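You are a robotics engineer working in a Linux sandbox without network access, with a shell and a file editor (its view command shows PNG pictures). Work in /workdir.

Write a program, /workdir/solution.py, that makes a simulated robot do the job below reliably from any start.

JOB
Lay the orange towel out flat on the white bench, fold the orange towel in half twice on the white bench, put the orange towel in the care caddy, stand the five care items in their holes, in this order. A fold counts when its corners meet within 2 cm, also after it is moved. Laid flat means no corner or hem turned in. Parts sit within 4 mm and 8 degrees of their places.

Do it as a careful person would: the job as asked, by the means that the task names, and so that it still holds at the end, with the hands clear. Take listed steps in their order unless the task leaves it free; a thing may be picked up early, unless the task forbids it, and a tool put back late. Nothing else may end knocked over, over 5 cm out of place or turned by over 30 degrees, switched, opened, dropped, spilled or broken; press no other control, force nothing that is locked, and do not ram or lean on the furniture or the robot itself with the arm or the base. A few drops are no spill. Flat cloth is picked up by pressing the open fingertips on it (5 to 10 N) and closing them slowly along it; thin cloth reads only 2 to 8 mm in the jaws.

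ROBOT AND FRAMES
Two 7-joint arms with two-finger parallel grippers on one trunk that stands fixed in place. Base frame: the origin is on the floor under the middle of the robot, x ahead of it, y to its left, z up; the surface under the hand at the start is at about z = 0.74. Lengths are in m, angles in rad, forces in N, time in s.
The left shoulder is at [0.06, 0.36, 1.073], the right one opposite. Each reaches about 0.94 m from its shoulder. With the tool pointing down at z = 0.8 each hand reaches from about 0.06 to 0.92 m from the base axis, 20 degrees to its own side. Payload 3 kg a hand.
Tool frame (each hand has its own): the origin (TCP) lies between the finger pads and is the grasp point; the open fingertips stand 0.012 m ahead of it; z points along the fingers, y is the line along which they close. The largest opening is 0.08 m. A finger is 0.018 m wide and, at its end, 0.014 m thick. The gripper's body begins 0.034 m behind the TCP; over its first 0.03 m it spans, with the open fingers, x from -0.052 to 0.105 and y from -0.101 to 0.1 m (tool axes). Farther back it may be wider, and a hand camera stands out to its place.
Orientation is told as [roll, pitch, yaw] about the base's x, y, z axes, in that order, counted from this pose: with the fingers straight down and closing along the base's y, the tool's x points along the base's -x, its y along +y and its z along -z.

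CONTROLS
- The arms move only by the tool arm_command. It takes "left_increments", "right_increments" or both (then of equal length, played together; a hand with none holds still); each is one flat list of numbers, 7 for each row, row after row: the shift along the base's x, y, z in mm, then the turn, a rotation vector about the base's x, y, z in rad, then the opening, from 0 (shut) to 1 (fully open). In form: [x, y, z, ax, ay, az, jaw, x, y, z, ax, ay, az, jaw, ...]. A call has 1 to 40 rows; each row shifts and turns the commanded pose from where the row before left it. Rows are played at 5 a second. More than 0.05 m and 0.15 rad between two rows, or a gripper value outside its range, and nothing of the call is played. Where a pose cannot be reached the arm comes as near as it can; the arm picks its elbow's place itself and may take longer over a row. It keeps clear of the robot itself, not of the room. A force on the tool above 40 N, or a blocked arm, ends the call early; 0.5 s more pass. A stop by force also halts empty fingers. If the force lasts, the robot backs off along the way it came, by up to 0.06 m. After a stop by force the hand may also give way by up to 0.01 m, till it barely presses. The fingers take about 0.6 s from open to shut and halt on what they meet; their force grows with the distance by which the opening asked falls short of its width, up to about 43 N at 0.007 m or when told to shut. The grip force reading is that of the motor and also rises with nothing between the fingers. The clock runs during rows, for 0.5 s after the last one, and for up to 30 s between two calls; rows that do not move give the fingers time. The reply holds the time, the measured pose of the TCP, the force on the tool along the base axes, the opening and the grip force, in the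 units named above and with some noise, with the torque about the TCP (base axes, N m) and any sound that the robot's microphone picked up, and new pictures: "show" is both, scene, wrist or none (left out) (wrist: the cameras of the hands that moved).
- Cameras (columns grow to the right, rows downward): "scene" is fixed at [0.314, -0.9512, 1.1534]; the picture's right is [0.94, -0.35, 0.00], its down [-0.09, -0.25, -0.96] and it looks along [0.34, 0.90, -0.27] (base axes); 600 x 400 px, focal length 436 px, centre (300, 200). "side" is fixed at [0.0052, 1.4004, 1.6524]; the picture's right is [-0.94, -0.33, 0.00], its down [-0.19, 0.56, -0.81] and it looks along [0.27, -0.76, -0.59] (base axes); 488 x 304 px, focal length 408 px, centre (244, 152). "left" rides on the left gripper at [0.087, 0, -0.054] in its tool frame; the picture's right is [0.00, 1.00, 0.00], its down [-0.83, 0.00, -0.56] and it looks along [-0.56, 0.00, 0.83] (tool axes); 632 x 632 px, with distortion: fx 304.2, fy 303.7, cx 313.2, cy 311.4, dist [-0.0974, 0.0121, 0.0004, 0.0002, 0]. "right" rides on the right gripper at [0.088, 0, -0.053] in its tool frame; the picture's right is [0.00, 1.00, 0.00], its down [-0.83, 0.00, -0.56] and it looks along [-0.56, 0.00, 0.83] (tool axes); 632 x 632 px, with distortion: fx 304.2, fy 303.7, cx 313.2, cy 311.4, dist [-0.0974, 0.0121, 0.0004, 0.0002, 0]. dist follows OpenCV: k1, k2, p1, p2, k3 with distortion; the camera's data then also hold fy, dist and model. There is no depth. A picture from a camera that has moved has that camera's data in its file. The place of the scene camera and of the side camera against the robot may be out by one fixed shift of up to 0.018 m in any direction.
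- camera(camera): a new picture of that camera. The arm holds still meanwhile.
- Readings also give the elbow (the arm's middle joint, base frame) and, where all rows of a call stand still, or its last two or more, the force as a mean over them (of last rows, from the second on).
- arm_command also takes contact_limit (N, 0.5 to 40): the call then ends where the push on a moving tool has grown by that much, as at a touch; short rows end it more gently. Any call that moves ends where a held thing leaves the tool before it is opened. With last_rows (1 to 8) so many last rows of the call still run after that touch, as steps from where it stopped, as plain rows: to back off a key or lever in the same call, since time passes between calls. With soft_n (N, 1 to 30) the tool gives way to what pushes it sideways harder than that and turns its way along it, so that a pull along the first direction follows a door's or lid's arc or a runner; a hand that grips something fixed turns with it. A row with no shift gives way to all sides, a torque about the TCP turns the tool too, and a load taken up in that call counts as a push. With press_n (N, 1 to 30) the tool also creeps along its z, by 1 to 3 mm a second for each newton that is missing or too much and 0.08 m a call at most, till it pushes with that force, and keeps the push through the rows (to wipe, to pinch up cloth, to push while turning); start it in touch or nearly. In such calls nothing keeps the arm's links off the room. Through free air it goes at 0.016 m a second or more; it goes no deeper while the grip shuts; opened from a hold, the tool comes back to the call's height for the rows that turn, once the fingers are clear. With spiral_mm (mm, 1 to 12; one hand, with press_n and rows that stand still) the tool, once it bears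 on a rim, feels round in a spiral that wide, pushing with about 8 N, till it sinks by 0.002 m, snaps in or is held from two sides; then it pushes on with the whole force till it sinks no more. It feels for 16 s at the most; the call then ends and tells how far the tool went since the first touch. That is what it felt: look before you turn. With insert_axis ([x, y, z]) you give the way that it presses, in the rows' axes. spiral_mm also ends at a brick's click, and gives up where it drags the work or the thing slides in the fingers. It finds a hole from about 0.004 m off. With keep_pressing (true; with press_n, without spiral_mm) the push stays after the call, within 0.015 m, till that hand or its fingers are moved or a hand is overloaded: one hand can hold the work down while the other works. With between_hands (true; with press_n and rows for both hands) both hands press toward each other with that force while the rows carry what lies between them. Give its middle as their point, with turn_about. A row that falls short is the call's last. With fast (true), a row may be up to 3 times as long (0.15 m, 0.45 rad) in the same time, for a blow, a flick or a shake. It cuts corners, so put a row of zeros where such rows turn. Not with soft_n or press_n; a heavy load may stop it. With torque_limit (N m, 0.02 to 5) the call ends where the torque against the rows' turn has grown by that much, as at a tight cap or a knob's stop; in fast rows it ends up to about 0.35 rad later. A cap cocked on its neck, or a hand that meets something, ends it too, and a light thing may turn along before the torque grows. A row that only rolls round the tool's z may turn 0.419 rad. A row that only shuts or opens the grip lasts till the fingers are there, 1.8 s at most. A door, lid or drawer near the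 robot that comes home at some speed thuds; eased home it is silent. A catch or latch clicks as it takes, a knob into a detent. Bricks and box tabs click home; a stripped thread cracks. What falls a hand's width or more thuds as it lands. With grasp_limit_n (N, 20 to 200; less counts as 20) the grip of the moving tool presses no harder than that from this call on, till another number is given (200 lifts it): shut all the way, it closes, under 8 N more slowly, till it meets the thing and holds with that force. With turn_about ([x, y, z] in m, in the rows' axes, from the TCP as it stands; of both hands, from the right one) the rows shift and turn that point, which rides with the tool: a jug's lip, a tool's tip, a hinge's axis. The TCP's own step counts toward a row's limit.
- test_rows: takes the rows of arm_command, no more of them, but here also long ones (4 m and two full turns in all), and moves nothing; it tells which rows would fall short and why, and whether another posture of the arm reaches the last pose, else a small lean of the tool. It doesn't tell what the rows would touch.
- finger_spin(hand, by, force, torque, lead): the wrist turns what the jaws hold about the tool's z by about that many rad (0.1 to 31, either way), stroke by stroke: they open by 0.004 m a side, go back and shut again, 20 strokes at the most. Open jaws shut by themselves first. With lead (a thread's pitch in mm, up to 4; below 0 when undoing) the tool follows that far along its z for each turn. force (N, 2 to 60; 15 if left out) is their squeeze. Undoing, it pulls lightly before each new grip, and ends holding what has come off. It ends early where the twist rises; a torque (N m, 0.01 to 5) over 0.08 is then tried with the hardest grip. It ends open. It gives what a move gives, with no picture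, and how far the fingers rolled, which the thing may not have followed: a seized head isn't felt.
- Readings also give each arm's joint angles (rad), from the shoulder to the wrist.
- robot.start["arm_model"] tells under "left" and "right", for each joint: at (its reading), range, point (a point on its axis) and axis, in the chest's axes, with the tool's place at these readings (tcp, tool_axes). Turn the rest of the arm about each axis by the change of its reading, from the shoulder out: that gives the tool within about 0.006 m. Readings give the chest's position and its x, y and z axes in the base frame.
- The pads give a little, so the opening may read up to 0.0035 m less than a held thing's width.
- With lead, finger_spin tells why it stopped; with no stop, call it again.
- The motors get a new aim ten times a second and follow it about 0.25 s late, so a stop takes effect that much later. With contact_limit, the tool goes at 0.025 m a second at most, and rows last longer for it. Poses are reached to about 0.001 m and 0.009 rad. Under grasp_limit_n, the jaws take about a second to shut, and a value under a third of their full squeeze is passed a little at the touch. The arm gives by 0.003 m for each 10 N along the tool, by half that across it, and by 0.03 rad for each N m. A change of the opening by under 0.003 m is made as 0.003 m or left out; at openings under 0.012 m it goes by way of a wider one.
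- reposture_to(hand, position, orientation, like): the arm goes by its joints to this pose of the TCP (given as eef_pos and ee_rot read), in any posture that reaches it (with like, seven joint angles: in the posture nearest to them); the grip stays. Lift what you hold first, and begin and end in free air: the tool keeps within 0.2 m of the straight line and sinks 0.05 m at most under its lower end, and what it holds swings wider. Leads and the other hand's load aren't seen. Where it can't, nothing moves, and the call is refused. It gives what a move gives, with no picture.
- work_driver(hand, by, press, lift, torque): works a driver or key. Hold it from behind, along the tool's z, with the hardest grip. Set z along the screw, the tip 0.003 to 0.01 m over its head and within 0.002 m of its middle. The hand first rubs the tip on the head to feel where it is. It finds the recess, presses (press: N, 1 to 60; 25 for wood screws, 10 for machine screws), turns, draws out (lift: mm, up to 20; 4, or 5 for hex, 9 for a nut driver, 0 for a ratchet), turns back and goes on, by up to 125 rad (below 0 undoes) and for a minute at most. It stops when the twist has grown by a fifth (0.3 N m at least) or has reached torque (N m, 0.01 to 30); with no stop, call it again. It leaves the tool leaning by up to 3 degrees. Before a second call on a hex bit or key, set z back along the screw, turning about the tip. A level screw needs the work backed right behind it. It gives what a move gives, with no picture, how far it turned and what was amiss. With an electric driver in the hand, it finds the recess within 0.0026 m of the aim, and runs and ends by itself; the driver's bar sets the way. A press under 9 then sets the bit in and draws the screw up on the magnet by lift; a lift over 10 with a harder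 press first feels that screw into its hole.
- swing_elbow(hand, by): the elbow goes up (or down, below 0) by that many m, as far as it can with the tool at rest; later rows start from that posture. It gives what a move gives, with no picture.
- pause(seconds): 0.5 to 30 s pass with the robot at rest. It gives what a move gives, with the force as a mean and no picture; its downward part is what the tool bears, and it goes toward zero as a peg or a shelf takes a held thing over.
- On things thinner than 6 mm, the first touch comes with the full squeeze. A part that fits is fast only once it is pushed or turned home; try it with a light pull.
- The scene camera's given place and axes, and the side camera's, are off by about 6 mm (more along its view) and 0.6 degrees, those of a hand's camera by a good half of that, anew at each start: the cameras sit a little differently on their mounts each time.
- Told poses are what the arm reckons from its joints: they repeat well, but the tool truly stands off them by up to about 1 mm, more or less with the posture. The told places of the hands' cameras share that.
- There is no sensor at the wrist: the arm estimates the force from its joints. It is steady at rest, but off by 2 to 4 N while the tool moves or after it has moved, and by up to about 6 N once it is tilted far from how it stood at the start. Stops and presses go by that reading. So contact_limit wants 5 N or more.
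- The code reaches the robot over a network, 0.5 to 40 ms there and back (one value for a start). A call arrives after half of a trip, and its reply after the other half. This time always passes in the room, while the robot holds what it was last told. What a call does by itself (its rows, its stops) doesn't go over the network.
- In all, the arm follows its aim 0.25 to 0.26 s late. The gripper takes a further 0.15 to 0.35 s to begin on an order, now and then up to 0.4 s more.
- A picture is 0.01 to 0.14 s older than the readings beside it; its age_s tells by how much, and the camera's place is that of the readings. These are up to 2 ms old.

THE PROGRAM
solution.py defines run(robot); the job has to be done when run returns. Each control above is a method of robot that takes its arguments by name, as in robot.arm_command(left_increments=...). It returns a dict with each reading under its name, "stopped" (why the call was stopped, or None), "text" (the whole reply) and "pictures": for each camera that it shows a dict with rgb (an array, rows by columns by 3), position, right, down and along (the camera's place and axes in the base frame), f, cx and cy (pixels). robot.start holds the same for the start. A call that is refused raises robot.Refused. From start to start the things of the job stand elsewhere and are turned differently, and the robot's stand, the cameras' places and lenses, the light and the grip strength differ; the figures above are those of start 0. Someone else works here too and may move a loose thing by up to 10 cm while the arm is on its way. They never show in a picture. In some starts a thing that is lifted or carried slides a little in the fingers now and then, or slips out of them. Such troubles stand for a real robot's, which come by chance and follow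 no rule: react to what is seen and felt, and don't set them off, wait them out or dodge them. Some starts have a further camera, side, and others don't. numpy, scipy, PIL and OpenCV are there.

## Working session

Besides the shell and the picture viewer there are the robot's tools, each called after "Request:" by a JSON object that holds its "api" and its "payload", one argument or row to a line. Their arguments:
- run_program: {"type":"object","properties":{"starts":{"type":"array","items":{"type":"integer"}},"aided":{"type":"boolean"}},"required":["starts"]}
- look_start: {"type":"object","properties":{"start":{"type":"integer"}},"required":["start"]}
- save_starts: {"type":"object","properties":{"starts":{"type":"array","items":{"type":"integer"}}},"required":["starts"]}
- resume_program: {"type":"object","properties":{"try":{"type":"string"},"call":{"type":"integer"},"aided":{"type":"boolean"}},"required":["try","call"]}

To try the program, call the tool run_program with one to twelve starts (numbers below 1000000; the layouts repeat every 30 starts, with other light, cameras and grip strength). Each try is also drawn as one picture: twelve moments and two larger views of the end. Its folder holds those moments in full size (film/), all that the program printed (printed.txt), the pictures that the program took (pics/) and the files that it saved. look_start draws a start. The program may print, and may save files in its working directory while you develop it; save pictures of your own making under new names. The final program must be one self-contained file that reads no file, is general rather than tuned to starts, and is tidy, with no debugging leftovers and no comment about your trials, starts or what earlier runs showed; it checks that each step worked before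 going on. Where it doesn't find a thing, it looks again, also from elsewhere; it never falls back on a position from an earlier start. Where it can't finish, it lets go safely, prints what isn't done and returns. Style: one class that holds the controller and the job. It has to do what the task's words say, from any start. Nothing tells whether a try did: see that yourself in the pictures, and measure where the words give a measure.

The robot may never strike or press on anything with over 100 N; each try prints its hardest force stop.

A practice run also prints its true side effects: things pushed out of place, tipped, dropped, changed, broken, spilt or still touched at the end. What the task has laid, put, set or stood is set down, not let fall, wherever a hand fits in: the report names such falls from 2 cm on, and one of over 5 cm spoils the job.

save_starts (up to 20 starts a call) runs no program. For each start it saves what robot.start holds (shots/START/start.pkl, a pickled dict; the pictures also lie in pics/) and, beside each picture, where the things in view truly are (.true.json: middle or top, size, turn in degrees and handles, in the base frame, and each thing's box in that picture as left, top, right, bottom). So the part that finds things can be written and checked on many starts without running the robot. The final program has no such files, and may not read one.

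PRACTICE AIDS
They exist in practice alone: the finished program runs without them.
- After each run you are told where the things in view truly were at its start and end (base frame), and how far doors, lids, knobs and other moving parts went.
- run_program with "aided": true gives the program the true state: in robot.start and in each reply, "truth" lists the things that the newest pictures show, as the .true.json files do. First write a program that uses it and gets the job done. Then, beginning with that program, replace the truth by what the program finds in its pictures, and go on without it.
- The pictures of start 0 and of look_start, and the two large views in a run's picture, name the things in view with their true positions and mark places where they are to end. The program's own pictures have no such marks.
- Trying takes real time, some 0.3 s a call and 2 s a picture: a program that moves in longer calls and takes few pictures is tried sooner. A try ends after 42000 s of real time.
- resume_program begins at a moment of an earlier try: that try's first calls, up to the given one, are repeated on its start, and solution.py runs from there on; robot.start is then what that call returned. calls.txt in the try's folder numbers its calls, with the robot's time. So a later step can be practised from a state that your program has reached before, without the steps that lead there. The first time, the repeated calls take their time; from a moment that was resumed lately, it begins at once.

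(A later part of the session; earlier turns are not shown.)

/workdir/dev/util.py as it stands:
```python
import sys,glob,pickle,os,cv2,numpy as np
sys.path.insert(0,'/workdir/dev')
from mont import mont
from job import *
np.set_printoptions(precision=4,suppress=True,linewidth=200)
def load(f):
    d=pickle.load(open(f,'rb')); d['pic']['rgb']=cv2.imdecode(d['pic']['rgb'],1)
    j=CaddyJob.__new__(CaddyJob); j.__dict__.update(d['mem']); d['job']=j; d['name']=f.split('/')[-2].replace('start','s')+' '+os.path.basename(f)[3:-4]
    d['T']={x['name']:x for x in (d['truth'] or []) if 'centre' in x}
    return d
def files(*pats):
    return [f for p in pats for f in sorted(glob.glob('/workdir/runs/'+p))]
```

```bash
cd /workdir/dev; cat p3_fold.py
```

```text
    # ------------------------------------------------------------------ folding and stowing

    def hem_middle(self, hand, near, far):
        """The grip at the middle of a short hem, by a picture from straight above it; None if the hem has moved."""
        hem = unit(far["apex"] - near["apex"])
        inside = -SIDE[hand] * perp(hem)
        spot = (near["apex"] + far["apex"]) / 2
        self.twist[hand], self.jaw[hand] = 0.0, PINCH_GAP
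        self.travel(hand, self.aloft(hand, spot + 0.04 * inside, BENCH_Z + 0.2, self.facing(hand, spot, inside)))
        outline, ends = self.outline(self.snap(hand), spot, 0.2), []
        for corner in (near, far) if outline is not None else ():
            close = outline[np.linalg.norm(outline - corner["apex"], axis=1) < 0.03]
            if len(close):
                ends.append(close[np.abs(cross(hem, close - close[np.argmin(close @ corner["inward"])])) < 0.02])
        if len(ends) < 2:
            return None
        along = (np.percentile(ends[0] @ hem, 10) + np.percentile(ends[1] @ hem, 90)) / 2
        across = np.median(outline[np.linalg.norm(outline - spot, axis=1) < 0.04] @ inside)
        return (along + 0.002) * hem + (across + FROM_CORNER) * inside, inside, None

    def fold_lengthwise(self, outline):
        """Both hands pinch up the towel's long middle line, so that its halves hang together, and lay it down so."""
        near_left, near_right, far_right, far_left = self.corners(outline)
        grips = {"left": self.hem_middle("left", near_left, far_left),
                 "right": self.hem_middle("right", near_right, far_right)}
        if not all(grip and self.can_pinch(h, grip) and self.hover(h, grip) for h, grip in grips.items()):
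            return False
        for _ in range(3):
            self.pinch({h: grip for h, grip in grips.items() if not self.holds_cloth(h)})
            if all(self.holds_cloth(h) for h in HANDS):
                break
        else:
            return False
        end = (0.43, self.place_for_towel()[1] - FROM_CORNER)
        if not self.spread(self.apart(), TOWEL_SHORT / 2 - 0.006, end, -1):
            return False
        self.let_go(HANDS)
        return True

    @staticmethod
    def ends_of(outline):
        """The middles of the folded towel's right and left end, and its widths there."""
        along = perp(toward(wrap(np.radians(cv2.minAreaRect((outline / PIXEL).astype(np.float32))[2]), np.pi / 2)))
        u, v = outline @ along, outline @ perp(along)
        middles, widths = [], []
        for depth in (u - u.min(), u.max() - u):
            sides = v[np.abs(depth - min(0.035, depth.max() / 2)) < 0.01]
            middle = (sides.max() + sides.min()) / 2
            end = u[(depth < depth.max() / 2) & (np.abs(v - middle) < 0.35 * np.ptp(sides))]
            middles.append((np.median(end) if len(end) else u[np.argmin(depth)]) * along + middle * perp(along))
            widths.append(np.ptp(sides))
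        return *middles, widths

    def end_now(self, picture, middle, way):
        """Where a close picture shows the towel's colour to end, going that way near a point; or None."""
        steps = np.arange(-0.045, 0.04, PIXEL)
        points = middle + steps[:, None, None] * way + np.arange(-0.04, 0.04, 0.002)[:, None] * perp(way)
        pixels = self.pixels(picture, np.dstack([points, np.full(points.shape[:2], BENCH_Z + 0.003)]))
        colours = np.log(picture["rgb"][pixels[..., 1], pixels[..., 0]] + 4.0)
        cloth = np.median(colours[:10], axis=(0, 1))
        unlike = np.median(np.abs(colours - cloth).max(2), axis=1)
        end = np.argmax(np.cumsum(0.25 - np.minimum(unlike, 0.5)))
        return middle + steps[end] * way if cloth[0] - cloth[2] > 0.44 and end < len(steps) - 5 else None

    def slide_to_edge(self, outline, layers):
        """Slides the folded towel until its right end juts over the bench's edge; the middles of its ends, or None."""
        right, left, _ = self.ends_of(outline)
        length = dist(right, left)
        for _ in range(5):
            way = unit(left - right)
            right, yaw = left - length * way, heading(-perp(way))
            right = self.end_now(self.look_down("right", right, 0.2), right, -way)
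            if right is None:
                return None
            pull = (right[1] - self.right_y + OVERHANG) / way[1]
            if abs(pull) < 0.0035:
                return right, left
            spot = right + (0.06 - min(pull, 0)) * way
            self.jaw["right"] = PINCH_GAP
            self.travel("right", pose(spot, BENCH_Z + 0.07, yaw), BENCH_Z + 0.1)
            if self.go("right", pose(spot, BENCH_Z + TIP + 0.012 + LAYER * layers, yaw), step=0.02, rest=1):
                self.press(["right"], layers)
                self.go("right", self.here("right") - np.r_[(pull + 0.002 * np.sign(pull)) * way, 0, 0, 0, 0], step=0.008)
            self.go("right", self.raised("right", 0.06), step=0.02)
            right, left, _ = self.ends_of(self.look_at_towel())
        return None

    def take_end(self, right, way, gap, thickest):
        """Takes the end that juts over the edge by its faces, with level fingers; the lower one strokes it up."""
        edge = right + (self.right_y - right[1]) / way[1] * way

        def at(out, z, lean=1.57):
            return pose(edge - (TIP + out) * way, BENCH_Z + z, heading(-perp(way)), lean * way)

        self.jaw["right"] = gap
        if not self.travel("right", at(0.05, 0.12, 1.2)):
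            return False
        for out, stroke in ((0.0035, 0.0025), (0.002, 0.005), (0.002, 0.001)):
            if (self.go("right", at(0.035, gap / 2 - 0.017), step=0.03)
                    and self.go("right", at(out, gap / 2 - 0.017), step=0.008, contact_limit=8)
                    and self.go("right", at(out + stroke, gap / 2 + 0.002), step=0.006)
                    and self.play({"right": [[0, 0, -1000 * (gap - 0.012) / 8, 0, 0, 0, opening]
                                             for opening in np.linspace(gap, 0.012, 5)[1:]]})):
                self.set_jaws(["right"], 0.0)
            if self.jaw["right"] == 0 and 0.0022 < self.width("right") < thickest:
                return True
            self.set_jaws(["right"], gap)
            self.go("right", at(0.035, 0.006), step=0.015)
        self.go("right", at(0.05, 0.15, 1.2), step=0.03)
        return False

    def fold_across(self, outline):
        """The right hand carries the right end of the strip over to the left one, which it keeps in sight."""
        ends = self.slide_to_edge(outline, 2)
        if ends is None:
            return False
        way = unit(ends[1] - ends[0])
        right, left = ends - 0.024 * perp(way)      # held nearer to its two corners, they cannot curl under
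        if not self.take_end(right, way, 0.044, 0.0036):
            return False
        start = self.here("right")
        flap = (start[:2] - right) @ way + 0.0165

        def carry(origin, *marks):
            return self.go("right", *(pose(origin + shift * way, BENCH_Z + z, start[5], lean * way)
                                      for shift, z, lean in marks), step=0.018, rest=1) and self.holds_cloth("right")

        if not carry(start[:2], (0.01, 0.05, 1.1), (0.035, 0.075, 0.6), (0.08, 0.105, 0.2), (0.18, 0.15, 0.0)):
            return False
        left = self.end_now(self.snap("right"), left - 0.003 * perp(way), way)
        if left is None or not (carry(left - flap * way, (-0.09, 0.12, 0.0), (-0.053, 0.075, 0.0))
                                and carry(left - flap * way, (-0.01, 0.045, -0.1), (0.0, 0.024, 0.0))):
            return False
        self.let_go(["right"])
        return True

    def seams(self, picture, outline, z, margin):
        """The points where the towel's top shows a hem or a fold, farther than `margin` inside its outline."""
        low, high = outline.min(0) - 0.01, outline.max(0) + 0.01
        shade = np.log(self.top_down(picture, low, high, z)[..., 0].astype(np.float32) + 4)
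        lines = np.abs(cv2.GaussianBlur(shade, (0, 0), 2.5) - cv2.GaussianBlur(shade, (0, 0), 1.2))
        cloth = cv2.fillPoly(np.zeros(shade.shape, np.uint8), [np.rint((outline - low)[:, ::-1] / PIXEL).astype(np.int32)], 1)
        inside = PIXEL * cv2.distanceTransform(cloth, cv2.DIST_L2, 3) > margin
        found = inside & (lines > max(0.035, 8 * np.median(lines[inside])))
        labels, stats = cv2.connectedComponentsWithStats(found.astype(np.uint8))[1:3]
        return low + PIXEL * np.argwhere(found & (stats[labels, 4] >= 8))

    def inspect(self, folds):
        """The outline of the folded towel if it has the size that it should, else None; and the seams on its top."""
        z = BENCH_Z + LAYER * 2 * folds
        self.park("left")
        picture = self.look_down("right", self.look_at_towel().mean(0), 0.3)
        outline = self.outline(picture, z=z)
        if outline is None:
            return None, ()
        sides = PIXEL * np.sort(cv2.minAreaRect((outline / PIXEL).astype(np.float32))[1])
        if np.abs(sides - [TOWEL_SHORT / 2, TOWEL_LONG / folds]).max() > 0.018 or self.area(outline) < 0.9 * sides.prod():
            return None, ()
        return outline, self.seams(picture, outline, z, 0.026 / folds)

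    def layers_meet(self, corner, layers):
        """Whether a picture from straight above a corner shows no layer that stops short of it or is turned in."""
        z = BENCH_Z + LAYER * layers
        picture = self.look_over("right", np.r_[corner["apex"], z], 0.0)
        outline = self.outline(picture, corner["apex"], 0.07, z)
        if outline is None or self.tip_at(outline, np.argmin(outline @ corner["inward"]), slice(18, 45))["blunt"] > 0.012:
            return False
        return not (np.linalg.norm(self.seams(picture, outline, z, 0.014) - corner["apex"], axis=1) < 0.05).any()

    def neaten(self, corner, layers):
        """Brushes and pats a corner of the folded towel down until its layers are seen to meet."""
        start, spot, end = (corner["apex"] + inside * corner["inward"] for inside in (0.065, 0.018, 0.003))
        for _ in range(2):
            self.brush(start, end, [0.0015 + 0.0025 * layers] * 2)
            if self.go("right", *(pose(spot, BENCH_Z + z, self.here("right")[5]) for z in (0.05, TIP + 0.018)), step=0.02, rest=1):
                self.press(["right"], layers)
            if self.layers_meet(corner, layers):
                return True
        return False

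    def turn_back_ears(self):
        """Brushes flat what has flopped over at the packet's open end; its outline if its four corners then meet."""
        for stroke in range(4):
            outline, seams = self.inspect(2)
            if outline is None or len(seams) == 0:
                return outline
            creased, *_, loose = self.corners(outline)
            depths = (seams - creased["apex"]) @ unit(creased["inward"] + [0.3, 0])
            if stroke > 1 and depths.max() < 0.07:      # the crease may stay a little arched
                return outline
            corner = min((creased, loose), key=lambda one: dist(one["apex"], seams.mean(0)))
            tip = seams[np.argmax(depths if corner is creased else (seams - loose["apex"]) @ loose["inward"])]
            way = unit(corner["apex"] - tip)
            self.brush(tip - 0.02 * way, corner["apex"] + 0.01 * way, (0.0115, 0.0145, 0.0145, 0.022, 0.03))
        return None

    def stow(self, outline):
        """Takes the packet by its fold, lets it hang straight, trails it over the rack and lays it in the compartment."""
        self.look_for_caddy()
        self.park("left", far=True)
        ends = self.slide_to_edge(outline, 4)
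        if ends is None:
            return False
        way = unit(ends[1] - ends[0])
        if not self.take_end(ends[0], way, 0.056, 0.015):
            return False
        at, yaw = self.here("right"), heading(perp(self.caddy["along"]))
        lift = [pose(at[:2] + shift * way, BENCH_Z + z, at[5], lean * way)
                for shift, z, lean in ((0.0, 0.05, 1.1), (0.04, 0.16, 0.3), (0.12, 0.26, 0.0))]
        lay = [self.aloft("right", self.caddy_point(along, 0), BENCH_Z + z, yaw) for along, z in (
            (0.2, 0.26), (0.2, 0.207), (0.1, 0.182), (0.02, 0.123), (-0.052, 0.072), (-0.08, 0.055), (-0.08, 0.034))]
        for poses, step in ((lift, 0.02), (lay[:2], 0.025), (lay[2:], 0.015)):
            self.go("right", *poses, step=step, rest=3)
            if not self.holds_cloth("right"):
                return False
        self.let_go(["right"])
        return True

    def in_compartment(self, outline):
        offsets = outline - self.caddy_point(-0.03, 0)
        return max(np.abs(offsets @ self.caddy["along"]).max() - 0.01, np.abs(cross(self.caddy["along"], offsets)).max()) < 0.116

    def fold_and_stow(self):
        """Takes the towel from flat to stowed; False where a step doesn't pass its check."""
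        if not self.fold_lengthwise(self.lay_flat()):
            return False
        outline, seams = self.inspect(1)
        if outline is None or len(seams) or not all(self.neaten(corner, 2) for corner in self.corners(outline)[2:]):
            return False
        outline = self.turn_back_ears() if self.fold_across(outline) else None
        if outline is None or not (self.neaten(self.corners(outline)[3], 4) and self.stow(outline)):
            return False
        outline, seams = self.inspect(2)
        return (outline is not None and len(seams) == 0 and self.in_compartment(outline)
                and self.layers_meet(self.corners(outline)[3], 7))
```

```bash
cd /workdir/dev; cat p5_items.py
```

```text
    # ------------------------------------------------------------------ the care items in pictures

    @staticmethod
    def ring(width, square, centre=(0.0, 0.0), length=None):
        """Points round a circle or a rectangle, with their outward normals: rows of x, y, nx, ny."""
        if not square:
            normals = toward(np.arange(32) * np.pi / 16).T
            return np.c_[centre + normals * width / 2, normals]
        half = np.array([length or width, width]) / 2
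        normals = np.repeat([[1.0, 0.0], [0.0, 1.0], [-1.0, 0.0], [0.0, -1.0]], 8, axis=0)
        sideways = np.abs(normals[:, ::-1]) * np.tile(np.linspace(-0.8, 0.8, 8), 4)[:, None]
        return np.c_[centre + (normals + sideways) * half, normals]

    def fit_edges(self, picture, shape, z, xy, reach, angles):
        """Lays a shape's edges on those in the picture, within `reach` of xy: place, angle and how well they agree."""
        cell = 0.0005
        low = np.asarray(xy) - (np.linalg.norm(shape[:, :2], axis=1).max() + reach + 0.012)
        view = np.log(self.top_down(picture, low, 2 * np.asarray(xy) - low, z, cell=cell).astype(np.float32) + 12)

        def best(blur, xy, reach, step, angles):
            slopes = np.stack(np.gradient(cv2.GaussianBlur(view, (0, 0), blur), axis=(0, 1)), -1) * blur
            shifts = np.arange(-reach, reach + step / 2, step)
            places = xy + np.stack(np.meshgrid(shifts, shifts), -1).reshape(-1, 2)
            found = []
            for angle in angles:
                turn = np.array([toward(angle), perp(toward(angle))])
                cells = np.rint((places[:, None] + shape[:, :2] @ turn - low) / cell).astype(int)
                across = np.einsum("pkcn,kn->pkc", slopes[cells[..., 0], cells[..., 1]], shape[:, 2:] @ turn)
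                strength = np.linalg.norm(across, axis=2)
                scores = (strength / (strength + 0.05)).mean(1)
                found.append((scores.max(), angle, places[scores.argmax()]))
            return max(found, key=lambda one: one[0])

        _, angle, xy = best(2.5, xy, reach, 0.001, angles)
        spacing = angles[1] - angles[0] if len(angles) > 1 else 0.0
        score, angle, xy = best(1.3, xy, 0.001, 0.00025, np.unique(angle + spacing * np.linspace(-0.8, 0.8, 9)))
        return xy, angle, score

    def hole(self, item):
        return self.caddy_point(HOLE_ALONG, item.hole[0])

    def in_caddy(self, point, start=-CADDY_SIZE[0] / 2):
        """Whether a point lies over the caddy, and farther along it than `start`."""
        offset, along = point[:2] - self.caddy["middle"], self.caddy["along"]
        return start < offset @ along < CADDY_SIZE[0] / 2 + 0.007 and abs(cross(along, offset)) < CADDY_SIZE[1] / 2 + 0.005

    def find_rack(self, picture):
        """Corrects the caddy's place by the rims of the holes and the rack's long sides."""
        near, far = np.subtract(RACK_ALONG, HOLE_ALONG)
        sides = [(x, y, 1.0, 0.0) for x in (near, far) for y in np.linspace(-0.1, 0.1, 20)]
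        shape = np.vstack([self.ring(item.hole[1], item.square, (0.0, item.hole[0])) for item in ITEMS] + [sides])
        xy, angle, score = self.fit_edges(picture, shape, RACK_Z, self.caddy_point(HOLE_ALONG, 0), 0.012,
                                          heading(self.caddy["along"]) + np.linspace(-0.06, 0.06, 7))
        if score < 0.25:
            return False
        self.caddy = {"middle": xy - HOLE_ALONG * toward(angle), "along": toward(angle)}
        return True

    def coloured(self, picture, low, high):
        """The pixels, clear of the fingers, whose log(red / green), log(blue / green) and log(brightness) lie in a range."""
        tone = np.log(self.balanced(picture))
        colours = np.dstack([tone[..., 0] - tone[..., 1], tone[..., 2] - tone[..., 1], tone.max(2)])
        match = ((colours > low) & (colours < high)).all(2)
        match[385:] = False
        return match

    def wood(self, picture):
        return self.opened(self.coloured(picture, *WOOD), 5)

    def patches(self, picture, item):
        """How much each pixel looks like the middle of the item's telltale patch, and the best sight lines to it."""
        match = self.coloured(picture, item.low, item.high).astype(np.float32)
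        size = picture["f"] * item.parts[-1][2] / (picture["position"][2] - BENCH_Z - item.mark)
        likeness = cv2.GaussianBlur(match, (0, 0), size / 3) - cv2.GaussianBlur(match, (0, 0), size)
        peaks = (likeness > 0.12) & (likeness >= cv2.dilate(likeness, np.ones((11, 11))))
        if item is BRUSH:
            peaks &= cv2.distanceTransform((~self.wood(picture)).astype(np.uint8), cv2.DIST_L2, 3) < 1.2 * size
        peaks = np.argwhere(peaks)[np.argsort(-likeness[peaks])]
        lines = self.sight_lines(picture, peaks[:, ::-1]) @ picture["axes"] if len(peaks) else np.zeros((0, 3))
        spots = picture["position"] + lines * (RACK_Z + item.mark - picture["position"][2]) / lines[:, 2:]
        return likeness, [unit(line) for line in lines[spots[:, 0] > self.near_x - 0.01][:12]]

    def has_handle(self, bristles, woods):
        """Whether two pictures show the brush's wooden handle, running from its bristles to where it can rest."""
        ways = np.array([[*np.cos(slope) * toward(angle), np.sin(slope)] for angle in np.arange(36) * np.pi / 18
                         for slope in (-np.pi / 2, -1.0, -0.5, -0.25, 0.0, 0.25, 0.5)])
        feet = bristles[2] + BRUSH.mark * ways[:, 2]
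        ways = ways[(feet > BENCH_Z - 0.012) & (feet < RACK_Z + 0.022)]
        points = bristles + ways[:, None] * np.linspace(0.025, 0.05, 6)[:, None]
        shares = [wood[tuple(self.pixels(picture, points).T[::-1])].mean(0) for picture, wood in woods]
        return bool((np.sort(shares, axis=0)[-2] > 0.8).any())

    def locate(self, item, pictures):
        """The place of the item's telltale patch, where sight lines from two pictures meet; or None."""
        seen = [(picture, *self.patches(picture, item)) for picture in pictures]
        found = []
        for (first, _, lines), (second, _, others) in combinations(seen, 2):
            for a, b in product(lines, others):
                s, t = np.linalg.lstsq(np.c_[a, -b], second["position"] - first["position"], rcond=None)[0]
                ends = first["position"] + s * a, second["position"] + t * b
                point = np.mean(ends, axis=0)
                if (dist(*ends) < 0.006 and BENCH_Z - 0.012 < point[2] < RACK_Z + item.mark + 0.01
                        and point[0] > self.near_x - 0.03 and point[1] > self.right_y - 0.03):
                    votes = sorted(likeness[tuple(self.pixels(picture, point)[::-1])] for picture, likeness, _ in seen)
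                    found.append((sum(votes[-3:]), point))
        points = [point for score, point in sorted(found, key=lambda one: -one[0]) if score > (0.4 if item is BRUSH else 0.7)]
        if item is BRUSH:       # much else is black too, and the bristles hardly show against the rack
            woods = [(picture, self.wood(picture)) for picture in pictures]
            points = (p for p in [np.r_[self.hole(item), FLOOR_Z + item.mark]] + points if self.has_handle(p, woods))
        return next(iter(points), None)

    def find_items(self):
        """The caddy and every item that can be found, looking from more places while one is missing."""
        self.park("right")
        pictures, places = [], {}
        views = ((0.2, 0.6), (0.13, 0.74), (0.22, 0.84), (0.3, 0.66), (0.12, 0.5), (0.16, 0.98), (0.4, 0.8), (0.15, 0.33))
        for dx, dy in views:
            pictures.append(self.look_down("left", (self.near_x + dx, self.right_y + dy), 0.4))
            if len(pictures) == 1 and not self.find_rack(pictures[0]):
                self.look_for_caddy()
            if len(pictures) >= 3:
                found = {item: self.locate(item, pictures) for item in ITEMS if item not in places}
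                places.update({item: point for item, point in found.items() if point is not None})
                if len(places) == len(ITEMS):
                    break
        return places

    def in_hole(self, item, mark):
        return dist(mark[:2], self.hole(item)) < 0.009 and abs(mark[2] - item.mark - FLOOR_Z) < 0.011

    @staticmethod
    def top_of(item, mark):
        """The top of an item if it stands: on the bench, on the stock board or on something higher."""
        foot = mark[2] - item.mark + 0.002
        return np.r_[mark[:2], (foot if foot > BOARD_Z + 0.007 else np.clip(foot, BENCH_Z, BOARD_Z)) + item.parts[-1][1]]

    def look_over(self, hand, point, yaw):
        """A picture from straight above a point, at about that yaw if the hand needn't lean for it."""
        camera = np.array([point[0], point[1], max(point[2] + 0.13, 0.95)])
        goals = []
        for turn in np.linspace(-2.0, 2.0, 9):
            tcp = camera.copy()
            for _ in range(4):
                goal = self.aloft(hand, tcp, tcp[2], yaw + turn)
                tcp += camera - goal[:3] - axes_of(goal) @ CAMERA
            cramped = max(0.28 - dist(goal[:2], self.shoulder[OTHER[hand]][:2]), 0)
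            goals.append((np.linalg.norm(goal[3:5]) + 0.05 * abs(turn) + 5 * cramped, goal))
        self.travel(hand, min(goals, key=lambda pair: pair[0])[1])
        return self.snap(hand)

    def look_at_item(self, hand, item, mark, yaw):
        """A close look: whether the item stands, the place of its top and its angle; None if it is not there."""
        top, (_, height, width) = self.top_of(item, mark), item.parts[-1]
        picture = self.look_over(hand, top, yaw)
        lines = self.patches(picture, item)[1]
        spots = [picture["position"] + line * (mark[2] - picture["position"][2]) / line[2] for line in lines]
        mark = next((spot for spot in spots if dist(spot, mark) < 0.025), mark)
        readings = []
        if mark[2] > BENCH_Z + item.mark - 0.018:
            angles = np.arange(18) * np.pi / 36 if item.square else [0.0]
            xy, angle, score = self.fit_edges(picture, self.ring(width, item.square), top[2] - 0.001, mark[:2], 0.011, angles)
            readings.append((score, True, np.r_[xy, top[2]], angle))
        if mark[2] < BENCH_Z + item.mark - 0.004 or self.in_caddy(mark, RACK_ALONG[0] - 0.01):
            patch = height / 2 if len(item.parts) == 1 else height - 0.007
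            z = max(mark[2] + 0.002 - (width / 2 if item.square else 0.0), BENCH_Z + width / 2)
            shape = np.vstack([self.ring(w, True, ((a + b) / 2 - patch, 0.0), b - a) for a, b, w in item.parts])
            xy, angle, score = self.fit_edges(picture, shape, z + (width / 2 if item.square else 0.0), mark[:2], 0.011,
                                              np.arange(72) * np.pi / 36)
            readings.append((score, False, np.r_[xy + (height - patch) * toward(angle), z], angle))
        score, *reading = max(readings, key=lambda one: one[0])
        return reading if score > 0.45 else None

    # ------------------------------------------------------------------ handling the care items

    def obstacles(self, places, but):
        """Points on the caddy's rim, on the rack's edge and on the other items."""
        points = [[*self.caddy_point(RACK_ALONG[0], y), RACK_Z] for y in np.linspace(-0.11, 0.11, 40)]
        for inset, share, side in product((0.0, 0.005), np.linspace(-1, 1, 50), (-1, 1)):
            half = np.divide(CADDY_SIZE, 2) - inset
            points += [[*self.caddy_point(*half * way), BENCH_Z + CADDY_HEIGHT] for way in ((share, side), (side, share))]
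        for item, mark in places.items():
            if item is not but:
                foot = min(self.top_of(item, mark)[2] - item.parts[-1][1], mark[2] - item.mark + 0.018)
                points += [[*p, foot + top] for _, top, width in item.parts
                           for p in self.ring(width, False, mark[:2])[::4, :2]]
        return np.array(points)

    @staticmethod
    def clearance(at, opening, points):
        """Room between points and the fingers, body and camera of a hand."""
        x, y, z = ((points - at[:3]) @ axes_of(at)).T
        fingers = np.max([np.abs(x) - 0.012, np.abs(y) - opening / 2 - 0.016 - 1.5 * np.maximum(-z - 0.008, 0), z - TIP], 0)
        body = np.max([-0.052 - x, x - 0.105, np.abs(y) - 0.1, z + 0.034], 0)
        return float(np.minimum(fingers, body).min())

    def hand_for(self, item, point):
        """The hand that can stand upright at the point; if both can, one that also gets to the item's hole."""
        def slack(hand, xy):
            return 0.245 - abs(self.stretch(hand, xy, point[2]) - 0.46)

        return max(HANDS, key=lambda h: (slack(h, point) > 0, slack(h, self.hole(item)) > 0, h == "left", slack(h, point)))

    def grasp_pose(self, hand, item, top, places, angle=None):
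        """The upright grasp with the most room round it, and that room. `angle` is that of a square item's sides."""
        middle = self.middle_yaw(hand, top)
        yaws = np.arange(-16, 16) * np.pi / 8 if angle is None else angle + np.arange(-5, 6) * np.pi / 2
        points = self.obstacles(places, item)
        grasps = [pose(top, top[2] - item.grip, yaw) for yaw in yaws if abs(yaw - middle) < 2.4]
        rooms = [self.clearance(at, item.parts[-1][2] + 0.024, points) for at in grasps]
        return max(zip(grasps, rooms), key=lambda pair: min(pair[1], 0.01) - 0.001 * abs(pair[0][5] - middle))

    def holds(self, hand, item):
        return self.jaw[hand] == 0 and any(abs(self.width(hand) - width) < 0.006 for _, _, width in item.parts)

    def release(self, hand):
        """Opens the fingers a little and draws them straight back."""
        self.set_jaws([hand], min(self.width(hand) + 0.014, OPEN))
        at = self.here(hand)
        back = at - np.r_[0.04 * axes_of(at)[:, 2], 0, 0, 0]
        self.go(hand, back, back + [0, 0, 0.06, 0, 0, 0], step=0.02)

    def close_on(self, hand, item, at):
        """Goes in along the fingers, grips and lifts; False if the hand met something or holds nothing."""
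        before = at - np.r_[0.03 * axes_of(at)[:, 2], 0, 0, 0]
        if self.go(hand, before + [0, 0, 0.02, 0, 0, 0], before, step=0.025):
            if not self.go(hand, at, step=0.004, contact_limit=7):      # the fingertips may have met what it lies on
                self.go(hand, self.raised(hand, 0.004))
            if dist(self.here(hand)[:3], at[:3]) < 0.012:
                self.set_jaws([hand], 0.0)
        if self.holds(hand, item):
            self.go(hand, self.raised(hand, 0.035), step=0.012)
        if not self.holds(hand, item):
            self.release(hand)
        return self.holds(hand, item)

    def set_down(self, hand, foot, yaw=None, tilt=0.0):
        """Puts the held item, whose foot is that far under the TCP, on the free bench right of the caddy."""
        xy = np.array([self.near_x + 0.2, self.wall_y() - 0.25] if tilt else [self.near_x + 0.12, self.wall_y() - 0.115])
        yaw = self.azimuth(hand, xy) - SIDE[hand] * np.pi / 2 if yaw is None else yaw
        self.travel(hand, pose(xy, 0.87 + foot, yaw), 0.87 + foot)
        self.go(hand, *[tilted(xy, z + foot, yaw, tilt) for z in (0.85, BENCH_Z + 0.025)], step=0.03)
        if self.width(hand) > 0.01:
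            self.go(hand, tilted(xy, BENCH_Z + TIP, yaw, tilt), step=0.005, contact_limit=6)
        self.release(hand)

    def draw_out(self, item, top, angle, points):
        """Presses the shut fingertips on a lying item that is hemmed in, and rolls or draws it to where there is room."""
        hand, height = self.hand_for(item, top), item.parts[-1][1]
        axis = top[:2] - np.outer(np.linspace(0, height, 5), toward(angle))
        ways = [way for way in toward(angle + np.arange(8) * np.pi / 4).T if way[0] > 0 or axis[:, 0].min() > self.near_x + 0.07]
        way = max(ways, key=lambda way: np.sqrt(cdist(axis + 0.02 * way, points[:, :2]).min(1)).sum())
        presses = [pose(top[:2] - (height - (start + end) / 2) * toward(angle) + 0.003 * way, top[2] + width / 2 + TIP,
                        self.middle_yaw(hand, top) + turn)
                   for start, end, width in item.parts for turn in sorted(np.arange(-6, 7) * np.pi / 8, key=abs)]
        at = max(presses, key=lambda at: min(self.clearance(at - [0, 0, 0.005, 0, 0, 0], 0.0, points), 0.003))
        self.park(OTHER[hand], far=True)
        self.jaw[hand] = 0.0
        if self.travel(hand, at + [0, 0, 0.08, 0, 0, 0], 0.93) and self.go(hand, at + [0, 0, 0.02, 0, 0, 0], step=0.02):
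            self.go(hand, at - [0, 0, 0.014, 0, 0, 0], step=0.003, contact_limit=5)
            if self.here(hand)[2] > at[2] - 0.009:
                self.play({hand: [[*4 * way, 0, 0, 0, 0, 0]] * 8}, press_n=5)
        self.go(hand, self.raised(hand, 0.1), step=0.025)

    def set_upright(self, item, top, angle, places):
        """One step toward standing a lying item up: room is made, it is carried to the free bench, or it is turned."""
        height, points, options = item.parts[-1][1], self.obstacles(places, item), []
        if item.square and np.cos(angle) < 0:       # the two ends of a block are alike
            top, angle = top - np.r_[height * toward(angle), 0], angle + np.pi
        z = max(top[2] + 0.003, BENCH_Z + 0.017)
        # the hand, how far from the top it grips, whether it is turned round, and how far its fingers lean to the foot
        grasps = list(product(HANDS, (0.012, 0.04, height - 0.012), (0, 1), [0.0]))
        if top[0] > self.near_x + 0.08:
            grasps.append(("right", 0.009, 0, 0.65))
        for hand, back, turned, lean in grasps:
            spot = top[:2] - back * toward(angle)
            middle = self.middle_yaw(hand, spot)
            at = tilted(spot, z, middle + wrap(angle + turned * np.pi - middle), -lean)
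            opening = max(w for a, b, w in item.parts if a - 0.015 < height - back < b + 0.015) + 0.014
            room = self.clearance(at, opening, points)
            if (room > (0.003 if lean else -0.002) and abs(at[5] - middle) < 2.6
                    and 0.215 < self.stretch(hand, spot, z, at[3:5] @ toward(self.azimuth(hand, spot))) < 0.7):
                end = (height - back, None, np.pi / 2 - lean) if lean else (0.02, -SIDE[hand] * turned * np.pi)
                options.append((lean + min(room, 0.006) - 0.02 * abs(back - 0.04), hand, at, opening, end))
        for _, hand, at, opening, end in sorted(options, key=lambda option: -option[0])[:2]:
            self.park(OTHER[hand], far=True)
            self.jaw[hand] = opening
            if self.travel(hand, at + [0, 0, 0.14, 0, 0, 0], 0.93) and self.close_on(hand, item, at):
                self.set_down(hand, *end)
                return
            self.park(hand, far=True)
        self.draw_out(item, top, angle, points)

    def insert(self, hand, item):
        """Carries the held item to the rack and lowers it into its hole; False if it doesn't get it in.

        Where the foot meets the rim it is lifted and tried a little aside: dragged, it would tilt or shift the caddy.
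        """
        foot = item.parts[-1][1] - item.grip

        def over(xy, z):
            return self.aloft(hand, xy, z + foot, heading(self.caddy["along"]) - SIDE[hand] * np.pi / 2)

        self.travel(hand, over(self.caddy_point(0.065, -SIDE[hand] * 0.075), 0.85), 0.85 + foot)
        if not (self.holds(hand, item) and self.find_rack(self.snap(hand))):
            return False
        self.go(hand, over(self.hole(item), 0.85), step=0.025)
        level = RACK_Z + 0.012
        offsets = [(0.0015 * row, 0.0017 * (column + row % 2 / 2)) for row in range(-2, 3) for column in range(-3, 4)]
        for along, across in sorted(offsets, key=lambda offset: np.hypot(1.3 * offset[0], offset[1]))[:23]:
            spot = self.caddy_point(HOLE_ALONG + along, item.hole[0] + across)
            self.go(hand, over(spot, level + 0.004), step=0.025, rest=1)
            if not self.holds(hand, item):
                return False
            self.go(hand, over(spot, FLOOR_Z - 0.004), step=0.003, contact_limit=6)
            level = self.here(hand)[2] - foot
            if level < RACK_Z - 0.008:
                self.play({hand: [[0] * 7] * 10}, press_n=8)
                if self.here(hand)[2] - foot < FLOOR_Z - 0.0055:        # it hangs askew, beside the hole
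                    return False
                self.release(hand)
                return True
            self.go(hand, self.raised(hand, 0.004))
        return False

    def stand(self, item, places):
        """One go at an item; True if it was felt to sink into its hole."""
        top = self.top_of(item, places[item])
        hand = self.hand_for(item, top)
        self.park(OTHER[hand], far=True)
        self.jaw[hand] = item.parts[-1][2] + 0.024
        reading = self.look_at_item(hand, item, places[item], self.grasp_pose(hand, item, top, places)[0][5])
        if reading is None:
            return False
        stands, top, angle = reading
        if not stands:
            self.set_upright(item, top, angle, places)
        elif self.close_on(hand, item, self.grasp_pose(hand, item, top, places, angle if item.square else None)[0]):
            # what has fallen into the caddy may lean there, and is first stood on the bench
            if not self.in_caddy(top) and self.stretch(hand, self.hole(item), top[2]) < 0.705 and self.insert(hand, item):
                return True
            if self.holds(hand, item):
                self.set_down(hand, item.parts[-1][1] - item.grip)
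            else:
                self.release(hand)
        return False

    def turn_of(self, item, places):
        """Low for an item that is in the way of the others, then for one that stands with room round it."""
        mark = places[item]
        if self.in_caddy(mark) or mark[1] < self.caddy["middle"][1]:
            return 0
        top = self.top_of(item, mark)
        if mark[2] < BENCH_Z + item.mark - 0.012:
            return 3
        return 1 if self.grasp_pose(self.hand_for(item, top), item, top, places)[1] > 0.003 else 2

    def stand_items(self):
        """Stands the items in their holes and checks after each where they all are."""
        tries, seated = dict.fromkeys(ITEMS, 0), dict.fromkeys(ITEMS, False)
        while True:
            places = self.find_items()
            left = [item for item in ITEMS if not (seated[item] and item in places and self.in_hole(item, places[item]))]
            if not left:
                return
            choice = [item for item in left if item in places and tries[item] < 14]
            if not choice:
                raise RuntimeError("not in its hole: " + ", ".join(item.name for item in left))
            item = min(choice, key=lambda item: (tries[item] // 7, self.turn_of(item, places)))
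            tries[item] += 1
            seated[item] = self.stand(item, places)
```

```bash
cd /workdir/dev; cat t42.py; cat watch.txt; cat e41.py; python3 t42.py 077 2>&1 | cut -c1-260 | head -90
```

```text
import sys,glob,re,ast,numpy as np
# history of corner heights (by own id; n/f = near/far) over the re-lays
for f in [f for a in sys.argv[1:] for f in sorted(glob.glob('/workdir/runs/%s*/log.txt'%a))]:
    out=[]; last=None
    for l in open(f):
        if l.startswith('> spread'):
            w=l.split()[-1]; hang=l.split()[3]; out.append({'0.2700':'H','0.2350':'D'}.get(hang,'F')+('+' if w=='1' else '-'))
        m=re.match(r'   PIC \d+ #\d+ right lay_flat \((\[\[.*\]\]), ([\d.]+)\)',l)
        if m and float(m.group(2))>0.85:
            T=np.array(ast.literal_eval(m.group(1))); c=T[:,:2].mean(0)
            s=' '.join('%s%s%d'%('n' if t[0]<c[0] else 'f','l' if t[1]>c[1] else 'r',round(1000*(t[2]-.741))) for t in T)
            if out and out[-1].startswith('('): out.pop()
            out.append('('+s+')')
    print(f.split('/')[-2][-3:],' '.join(out))
def watch(job):
    lf, fo = Dev.lay_flat, Dev.inspect
    def lay_flat(self):
        self.rounds = getattr(self, 'rounds', 0) + 1
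        if self.rounds > ROUNDS: raise RuntimeError('dev cap')
        o = lf(self); tstate(self, 'flat', None); print('flat at %.0f' % self.state['time_s']); return o
    def inspect(self, folds):
        o, seams = fo(self, folds); tstate(self, 'fold%d' % folds, None); e = -1
        if self.thing('orange towel') and getattr(self, 'T0', None):
            T = np.array(self.thing('orange towel')['own_corners'])[self.T0]
            e = max(dist(T[a], T[b]) for a, b in (((0, 3), (1, 2)) if folds == 1 else combinations(range(4), 2)))
        v = 'bad' if o is None else 's%d' % len(seams)
        log('CHECK', folds, 'worst %.0f' % (1000 * e), v); print('f%d:%.0f' % (folds, 1000 * e), v, end='; ')
        return o, seams
    Dev.lay_flat, Dev.inspect = lay_flat, inspect
def drop_some(job, rng, count):
    ins = Dev.insert; drops = [ITEMS[k] for k in rng.permutation(5)[:count]]
    def insert(self, hand, item):
        if item not in drops: return ins(self, hand, item)
        drops.remove(item); foot = item.parts[-1][1] - item.grip
        if not self.go(hand, np.r_[self.here(hand)[:2], 0.85 + foot, self.here(hand)[3:]]): return False
        goal = self.aloft(hand, self.caddy_point(0.065, -SIDE[hand] * 0.075), 0.85 + foot, heading(self.caddy["along"]) - SIDE[hand] * np.pi / 2)
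        at = self.here(hand); part = rng.uniform(0, 0.9); n = int(dist(at[:3], goal[:3]) / 0.04) + 2; d = (goal - at) / n
        self.play({hand: [[*(1000 * d[:3]), 0, 0, float(np.clip(d[5], -.14, .14)), 0 if k < int(part * n) - 1 else 0.05] for k in range(n)] + [[0] * 6 + [0.05]] * 8}); self.jaw[hand] = 0.05
        log('DROP', item.name, part); print('drop', item.name[:5], '%.1f' % part, end='; ')
        return False
    Dev.insert = insert
def watch(job):
    lf, fo = Dev.lay_flat, Dev.inspect
    def lay_flat(self):
        self.rounds = getattr(self, 'rounds', 0) + 1
        if self.rounds > ROUNDS: raise RuntimeError('dev cap')
        o = lf(self); tstate(self, 'flat', None); print('flat at %.0f' % self.state['time_s']); return o
    def inspect(self, folds):
        o, seams = fo(self, folds); tstate(self, 'fold%d' % folds, None); e = -1
        if self.thing('orange towel') and getattr(self, 'T0', None):
            T = np.array(self.thing('orange towel')['own_corners'])[self.T0]
            e = max(dist(T[a], T[b]) for a, b in (((0, 3), (1, 2)) if folds == 1 else combinations(range(4), 2)))
        v = 'bad' if o is None else 's%d' % len(seams)
        log('CHECK', folds, 'worst %.0f' % (1000 * e), v); print('f%d:%.0f' % (folds, 1000 * e), v, end='; ')
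        return o, seams
    Dev.lay_flat, Dev.inspect = lay_flat, inspect
def drop_some(job, rng, count):
    ins = Dev.insert; drops = [ITEMS[k] for k in rng.permutation(5)[:count]]
    def insert(self, hand, item):
        if item not in drops: return ins(self, hand, item)
        drops.remove(item); foot = item.parts[-1][1] - item.grip
        if not self.go(hand, np.r_[self.here(hand)[:2], 0.85 + foot, self.here(hand)[3:]]): return False
        goal = self.aloft(hand, self.caddy_point(0.065, -SIDE[hand] * 0.075), 0.85 + foot, heading(self.caddy["along"]) - SIDE[hand] * np.pi / 2)
        at = self.here(hand); part = rng.uniform(0, 0.9); n = int(dist(at[:3], goal[:3]) / 0.04) + 2; d = (goal - at) / n
        self.play({hand: [[*(1000 * d[:3]), 0, 0, float(np.clip(d[5], -.14, .14)), 0 if k < int(part * n) - 1 else 0.05] for k in range(n)] + [[0] * 6 + [0.05]] * 8}); self.jaw[hand] = 0.05
        log('DROP', item.name, part); print('drop', item.name[:5], '%.1f' % part, end='; ')
        return False
    Dev.insert = insert
ROUNDS = 2
def experiment(job):
    watch(job)
    if abs(job.state['time_s']) < 1 and not any('mini' in t['name'] and t.get('centre', [0, 0, 1])[2] < 0.77 for t in job.robot.start['truth']):
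        Dev.stand_items = lambda self: None
    job.run()
    tstate(job, 'end', 'left')
563 D- D+ H+ (nr0 fr16 fl3 nl3) H- (nr1 fr1 fl0 nl0) F-
564 D- H+ (nr2 fr0 fl0 nl4) F- D- D+ H+ (nr3 fr0 fl0 nl4) H- (nr5 fr0 fl0 nl3) F-
565 D- H+ (fl1 nl0 nr0 fr6) H- (fl1 nl0 nr0 fr1) F-
566 D- H+ (nr1 fr7 fl2 nl8) H- (nr0 fr0 fl0 nl0) F-
567 D- H+ (nr1 fr0 fl8 nl2) H- (nr4 fr0 fl0 nl4) F-
568 D- D+ H+ (nr1 fr11 fl21 nl11) H- (nr0 fr11 fl1 nl9) F- D- H+ H+ H- (fl4 nl21 nr3 fr12) H+ (nl0 fl0 fr12 nr0) H- (nl2 fl0 fr0 nr0) H- (nl1 fl0 fr0 nr0) F-
569 D- H+ (nr1 fr5 fl1 nl0) H+ (fr0 nr0 nl19 fl16) H- (fr0 nr0 nl0 fl13) H+ (nr0 fr14 fl4 nl4) H+ (fr0 nr0 nl44 fl7) H+ (nr0 fr8 fl11 nl0) D- H+ (fl0 nl5 nr0 fr0) H- (fl0 nl8 nr0 fr0) H- (fl0 nl6 nr1 fr0) H+ (nl18 fl7 fr5 nr31) H+ D- H+ (fl0 nl7 nr3 fr0) H- (f
572 D- D+ H+ (nr0 fr0 fl0 nl2) F- D- H+ (fr0 nr9 nl0 fl0) H+ H+ (fr0 nr0 nl3 fl9) H- (fr0 nr0 nl1 fl0) D- D+ H+ (nr1 fr11 fl2 nl10) F-
574 D- D+ H+ (nr0 fr33 fl15 nl4) H- (nr0 fr0 fl1 nl1) F-
576 D- H+ H+ (fr0 nr9 nl19 fl0) H+ (nr4 fr0 fl3 nl21) H+ (fr1 nr0 nl1 fl0) H+ (nr-4 fr8 fl5 nl11) H+ (fr3 nr0 nl12 fl0) H+ (nr0 fr7 fl0 nl11) H+ (fr1 nr0 nl0 fl0) H- (fr0 nr0 nl4 fl0) H+ (nr0 fr16 fl0 nl7) D- D+ D- D+ D- H+ (fr0 nr4 nl8 fl0) H- D- D+ H+ (nr0 f
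578 D- H+ (fl0 nl10 nr0 fr6) H+ (nl0 fl2 fr2 nr0) H- (nl0 fl2 fr1 nr0) H+ (fl5 nl0 nr0 fr11) H- (fl0 nl0 nr6 fr9) F-
579 D- D+ H+ (nr1 fr0 fl1 nl0) F-
```

```bash
cd /workdir/dev; cat hooks.py | cut -c1-220; cat t38.py; ls /workdir/runs/077_start576 | head -20; ls /workdir/runs/077_start576 | wc -l
```

```text
# ======== development wrapper ========
import pickle, time, sys, traceback
np.set_printoptions(precision=3, suppress=True, linewidth=200)
LOG = open('log.txt', 'w')
def log(*a): print(*a, file=LOG, flush=True)
def short(v):
    if isinstance(v, Item): return v.name.split()[0]
        if 'rgb' in v: return '<pic>'
        if 'fault' in v: return 'tip%s a%.0f f%.1f l%.3f/%.3f' % (v['point'], v['angle'], v['fault'], *v['lengths'])
        return '{' + ', '.join('%s: %s' % (short(k), short(x)) for k, x in v.items()) + '}'
    if isinstance(v, np.ndarray): return str(v) if v.size < 13 else '<%s>' % (v.shape,)
    if isinstance(v, (list, tuple)): return '(' + ', '.join(short(x) for x in v) + ')'
    if isinstance(v, float): return '%.4f' % v
    return str(v)
class Dev(CaddyJob):
    n = 0; calls = 0; truth = None; t0 = time.time()
    def __init__(self, robot):
        if 'arm_model' not in robot.start:
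            robot.start['arm_model'] = {h: {'point': [[0.06, 0.36 * SIDE[h], 0]] * 2} for h in HANDS}
        CaddyJob.__init__(self, robot)
        if 'MEM' in globals() and robot.start['time_s'] > 1:
            self.__dict__.update({k: v for k, v in pickle.loads(MEM).items() if k not in ('jaw', 'n', 'calls')})
            self.calls = CALLS
            self.jaw = {h: 0.0 if self.width(h) < 0.012 else min(self.width(h), OPEN) for h in HANDS}
    def view(self, cam, name):
        p = self.call('camera', camera=cam)['pictures'][cam]; self.n += 1
        cv2.imwrite('my_%03d_%s_%s.png' % (self.n, cam, name), p['rgb'][:, :, ::-1]); t = self.thing('orange towel')
        log('   VIEW', self.n, '#%d' % self.calls, cam, name, t and (t['own_corners'], t['lies_open']))
    def call(self, control, **a):
        r = CaddyJob.call(self, control, **a); self.calls += 1; s = self.state
        if r.get('truth'): self.truth = r['truth']
        if control != 'camera':
            hs = [h for h in HANDS if h + '_increments' in a or a.get('hand') == h] or HANDS
            opt = {k: v for k, v in a.items() if 'increments' not in k}
            log('      #%d t=%.1f' % (self.calls, s['time_s']), *['%s%s F%s w%.4f g%.0f' % (h[0], self.here(h), s[h + '_force'], self.width(h), s[h + '_gripper_force']) for h in hs], opt or '', 'Q', *[np.round(s[h + '_jo
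            ex = [l for l in r['text'].split('\n') if l.strip() and not l.startswith(('time_s', 'left_', 'right_', 'chest ', 'left joints allow', 'right joints allow', 'stops so far'))]
            if ex: log('      TEXT', ex)
        return r
    def find_items(self):
        places = CaddyJob.find_items(self); T = {x['name']: x for x in (self.truth or []) if 'centre' in x}
        log('ERRS', *['%s%s' % (i.name[:4], (1000 * (p - [*T[i.name]['centre'][:2], T[i.name]['foot_top_z'][0] + i.mark])).round(0).astype(int) if i.name in T else p) for i, p in places.items()], 'CADDY', 'care caddy' in
        return places
    def thing(self, name):
        l = [x for x in (self.truth or []) if x['name'] == name]
        return l[-1] if l else None
    def snap(self, hand):
        p = CaddyJob.snap(self, hand); self.n += 1; f = sys._getframe(1)
        while f.f_code.co_name in ('look_down', 'w', 'look_at_towel', 'limited', '<listcomp>', '<genexpr>', 'look_over'): f = f.f_back
        q = dict(p); q['rgb'] = cv2.imencode('.png', p['rgb'])[1]
        pickle.dump(dict(pic=q, truth=self.truth, hand=hand, poses={h: self.here(h) for h in HANDS}, widths={h: self.width(h) for h in HANDS},
                         mem={k: v for k, v in self.__dict__.items() if k not in ('robot', 'state', 'truth')}), open('my_%03d_%s_%s.pkl' % (self.n, hand[0], f.f_code.co_name), 'wb'))
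        t = self.thing('orange towel')
        log('   PIC', self.n, '#%d' % self.calls, hand, f.f_code.co_name, t and (t['own_corners'], t['lies_open']))
        return p
def traced(name):
    fn = getattr(CaddyJob, name)
    def w(self, *a, **k):
        quiet = name in QUIET
        if not quiet: log('>', name, *[short(x) for x in a if not (isinstance(x, dict) and len(x) > 2 and isinstance(next(iter(x)), Item))], short(k) if k else '')
        r = fn(self, *a, **k)
        log('<', name, short(r), *(['w=%.4f' % self.width(a[0])] if name == 'pinch' else []), *([] if quiet else ['t=%.0f #%d real=%.0f' % (self.state['time_s'], self.calls, time.time() - self.t0)]))
        return r
    setattr(Dev, name, w)
QUIET = 'near_hem end_now hem_middle hem_line lies_on_top fit_edges next_corner best_hem lies_flat calibrate find_bench find_caddy'.split()
for _n in QUIET + 'stand insert turn_back_ears layers_meet uncurl brush draw_out set_upright set_down close_on take_lowest lowest_point open_out spread take take_fold smooth fold_lengthwise fold_across stow straighten in
    if hasattr(CaddyJob, _n): traced(_n)
def run(robot):
    job = Dev(robot)
    try:
        globals().get('experiment', Dev.run)(job)
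    except Exception:
        log(traceback.format_exc()); print(traceback.format_exc().strip().split('\n')[-1])
    log('END', short({k: v for k, v in job.__dict__.items() if k in ('mount', 'near_x', 'right_y', 'caddy')}))
def tstate(job, name, cam='right'):
    if cam: job.call('camera', camera=cam)
    t = job.thing('orange towel')
    if not t: return
    T = np.array(t['own_corners']); job.T0 = getattr(job, 'T0', None)
    if name == 'flat':
        job.T0 = [np.argmax(T[:, :2] @ d) for d in ([-1, 1], [-1, -1], [1, -1], [1, 1])]
    T = T[job.T0 or [0, 1, 2, 3]]; m = lambda a, b: '%s=%.0f' % ((1000 * (T[a] - T[b])).round().astype(int), 1000 * dist(T[a], T[b]))
    log('STATE', name, 'L', m(0, 3), 'R', m(1, 2), 'in', m(1, 0), 'out', m(2, 3), 'z', (1000 * (T[:, 2] - .741)).round().astype(int), 'w %.1f %.1f' % (1000 * job.width('left'), 1000 * job.width('right')), '|', T[:, :2].r
from util import *
ims=[];L=[]
for f in [x for p in sys.argv[1:] for x in files(p)]:
    d=load(f); ims.append(d['pic']['rgb'][:,:,::-1].copy()); L.append(d['name'])
mont(ims,'/workdir/v/a.png',3,520,L)
calls.txt
film
film.png
log.txt
my_001_r_look_for_bench.pkl
my_002_r_survey.pkl
my_003_r_measure_edge.pkl
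my_004_l_survey.pkl
my_005_l_look_for_caddy.pkl
my_006_r_lay_flat.pkl
my_007_r_take.pkl
my_008_l_lowest_point.pkl
my_009_l_lowest_point.pkl
my_010_r_lowest_point.pkl
my_011_r_lowest_point.pkl
my_012_r_open_out.pkl
my_013_r_take.pkl
my_014_r_lay_flat.pkl
my_015_l_take.pkl
my_016_r_take.pkl
216
```

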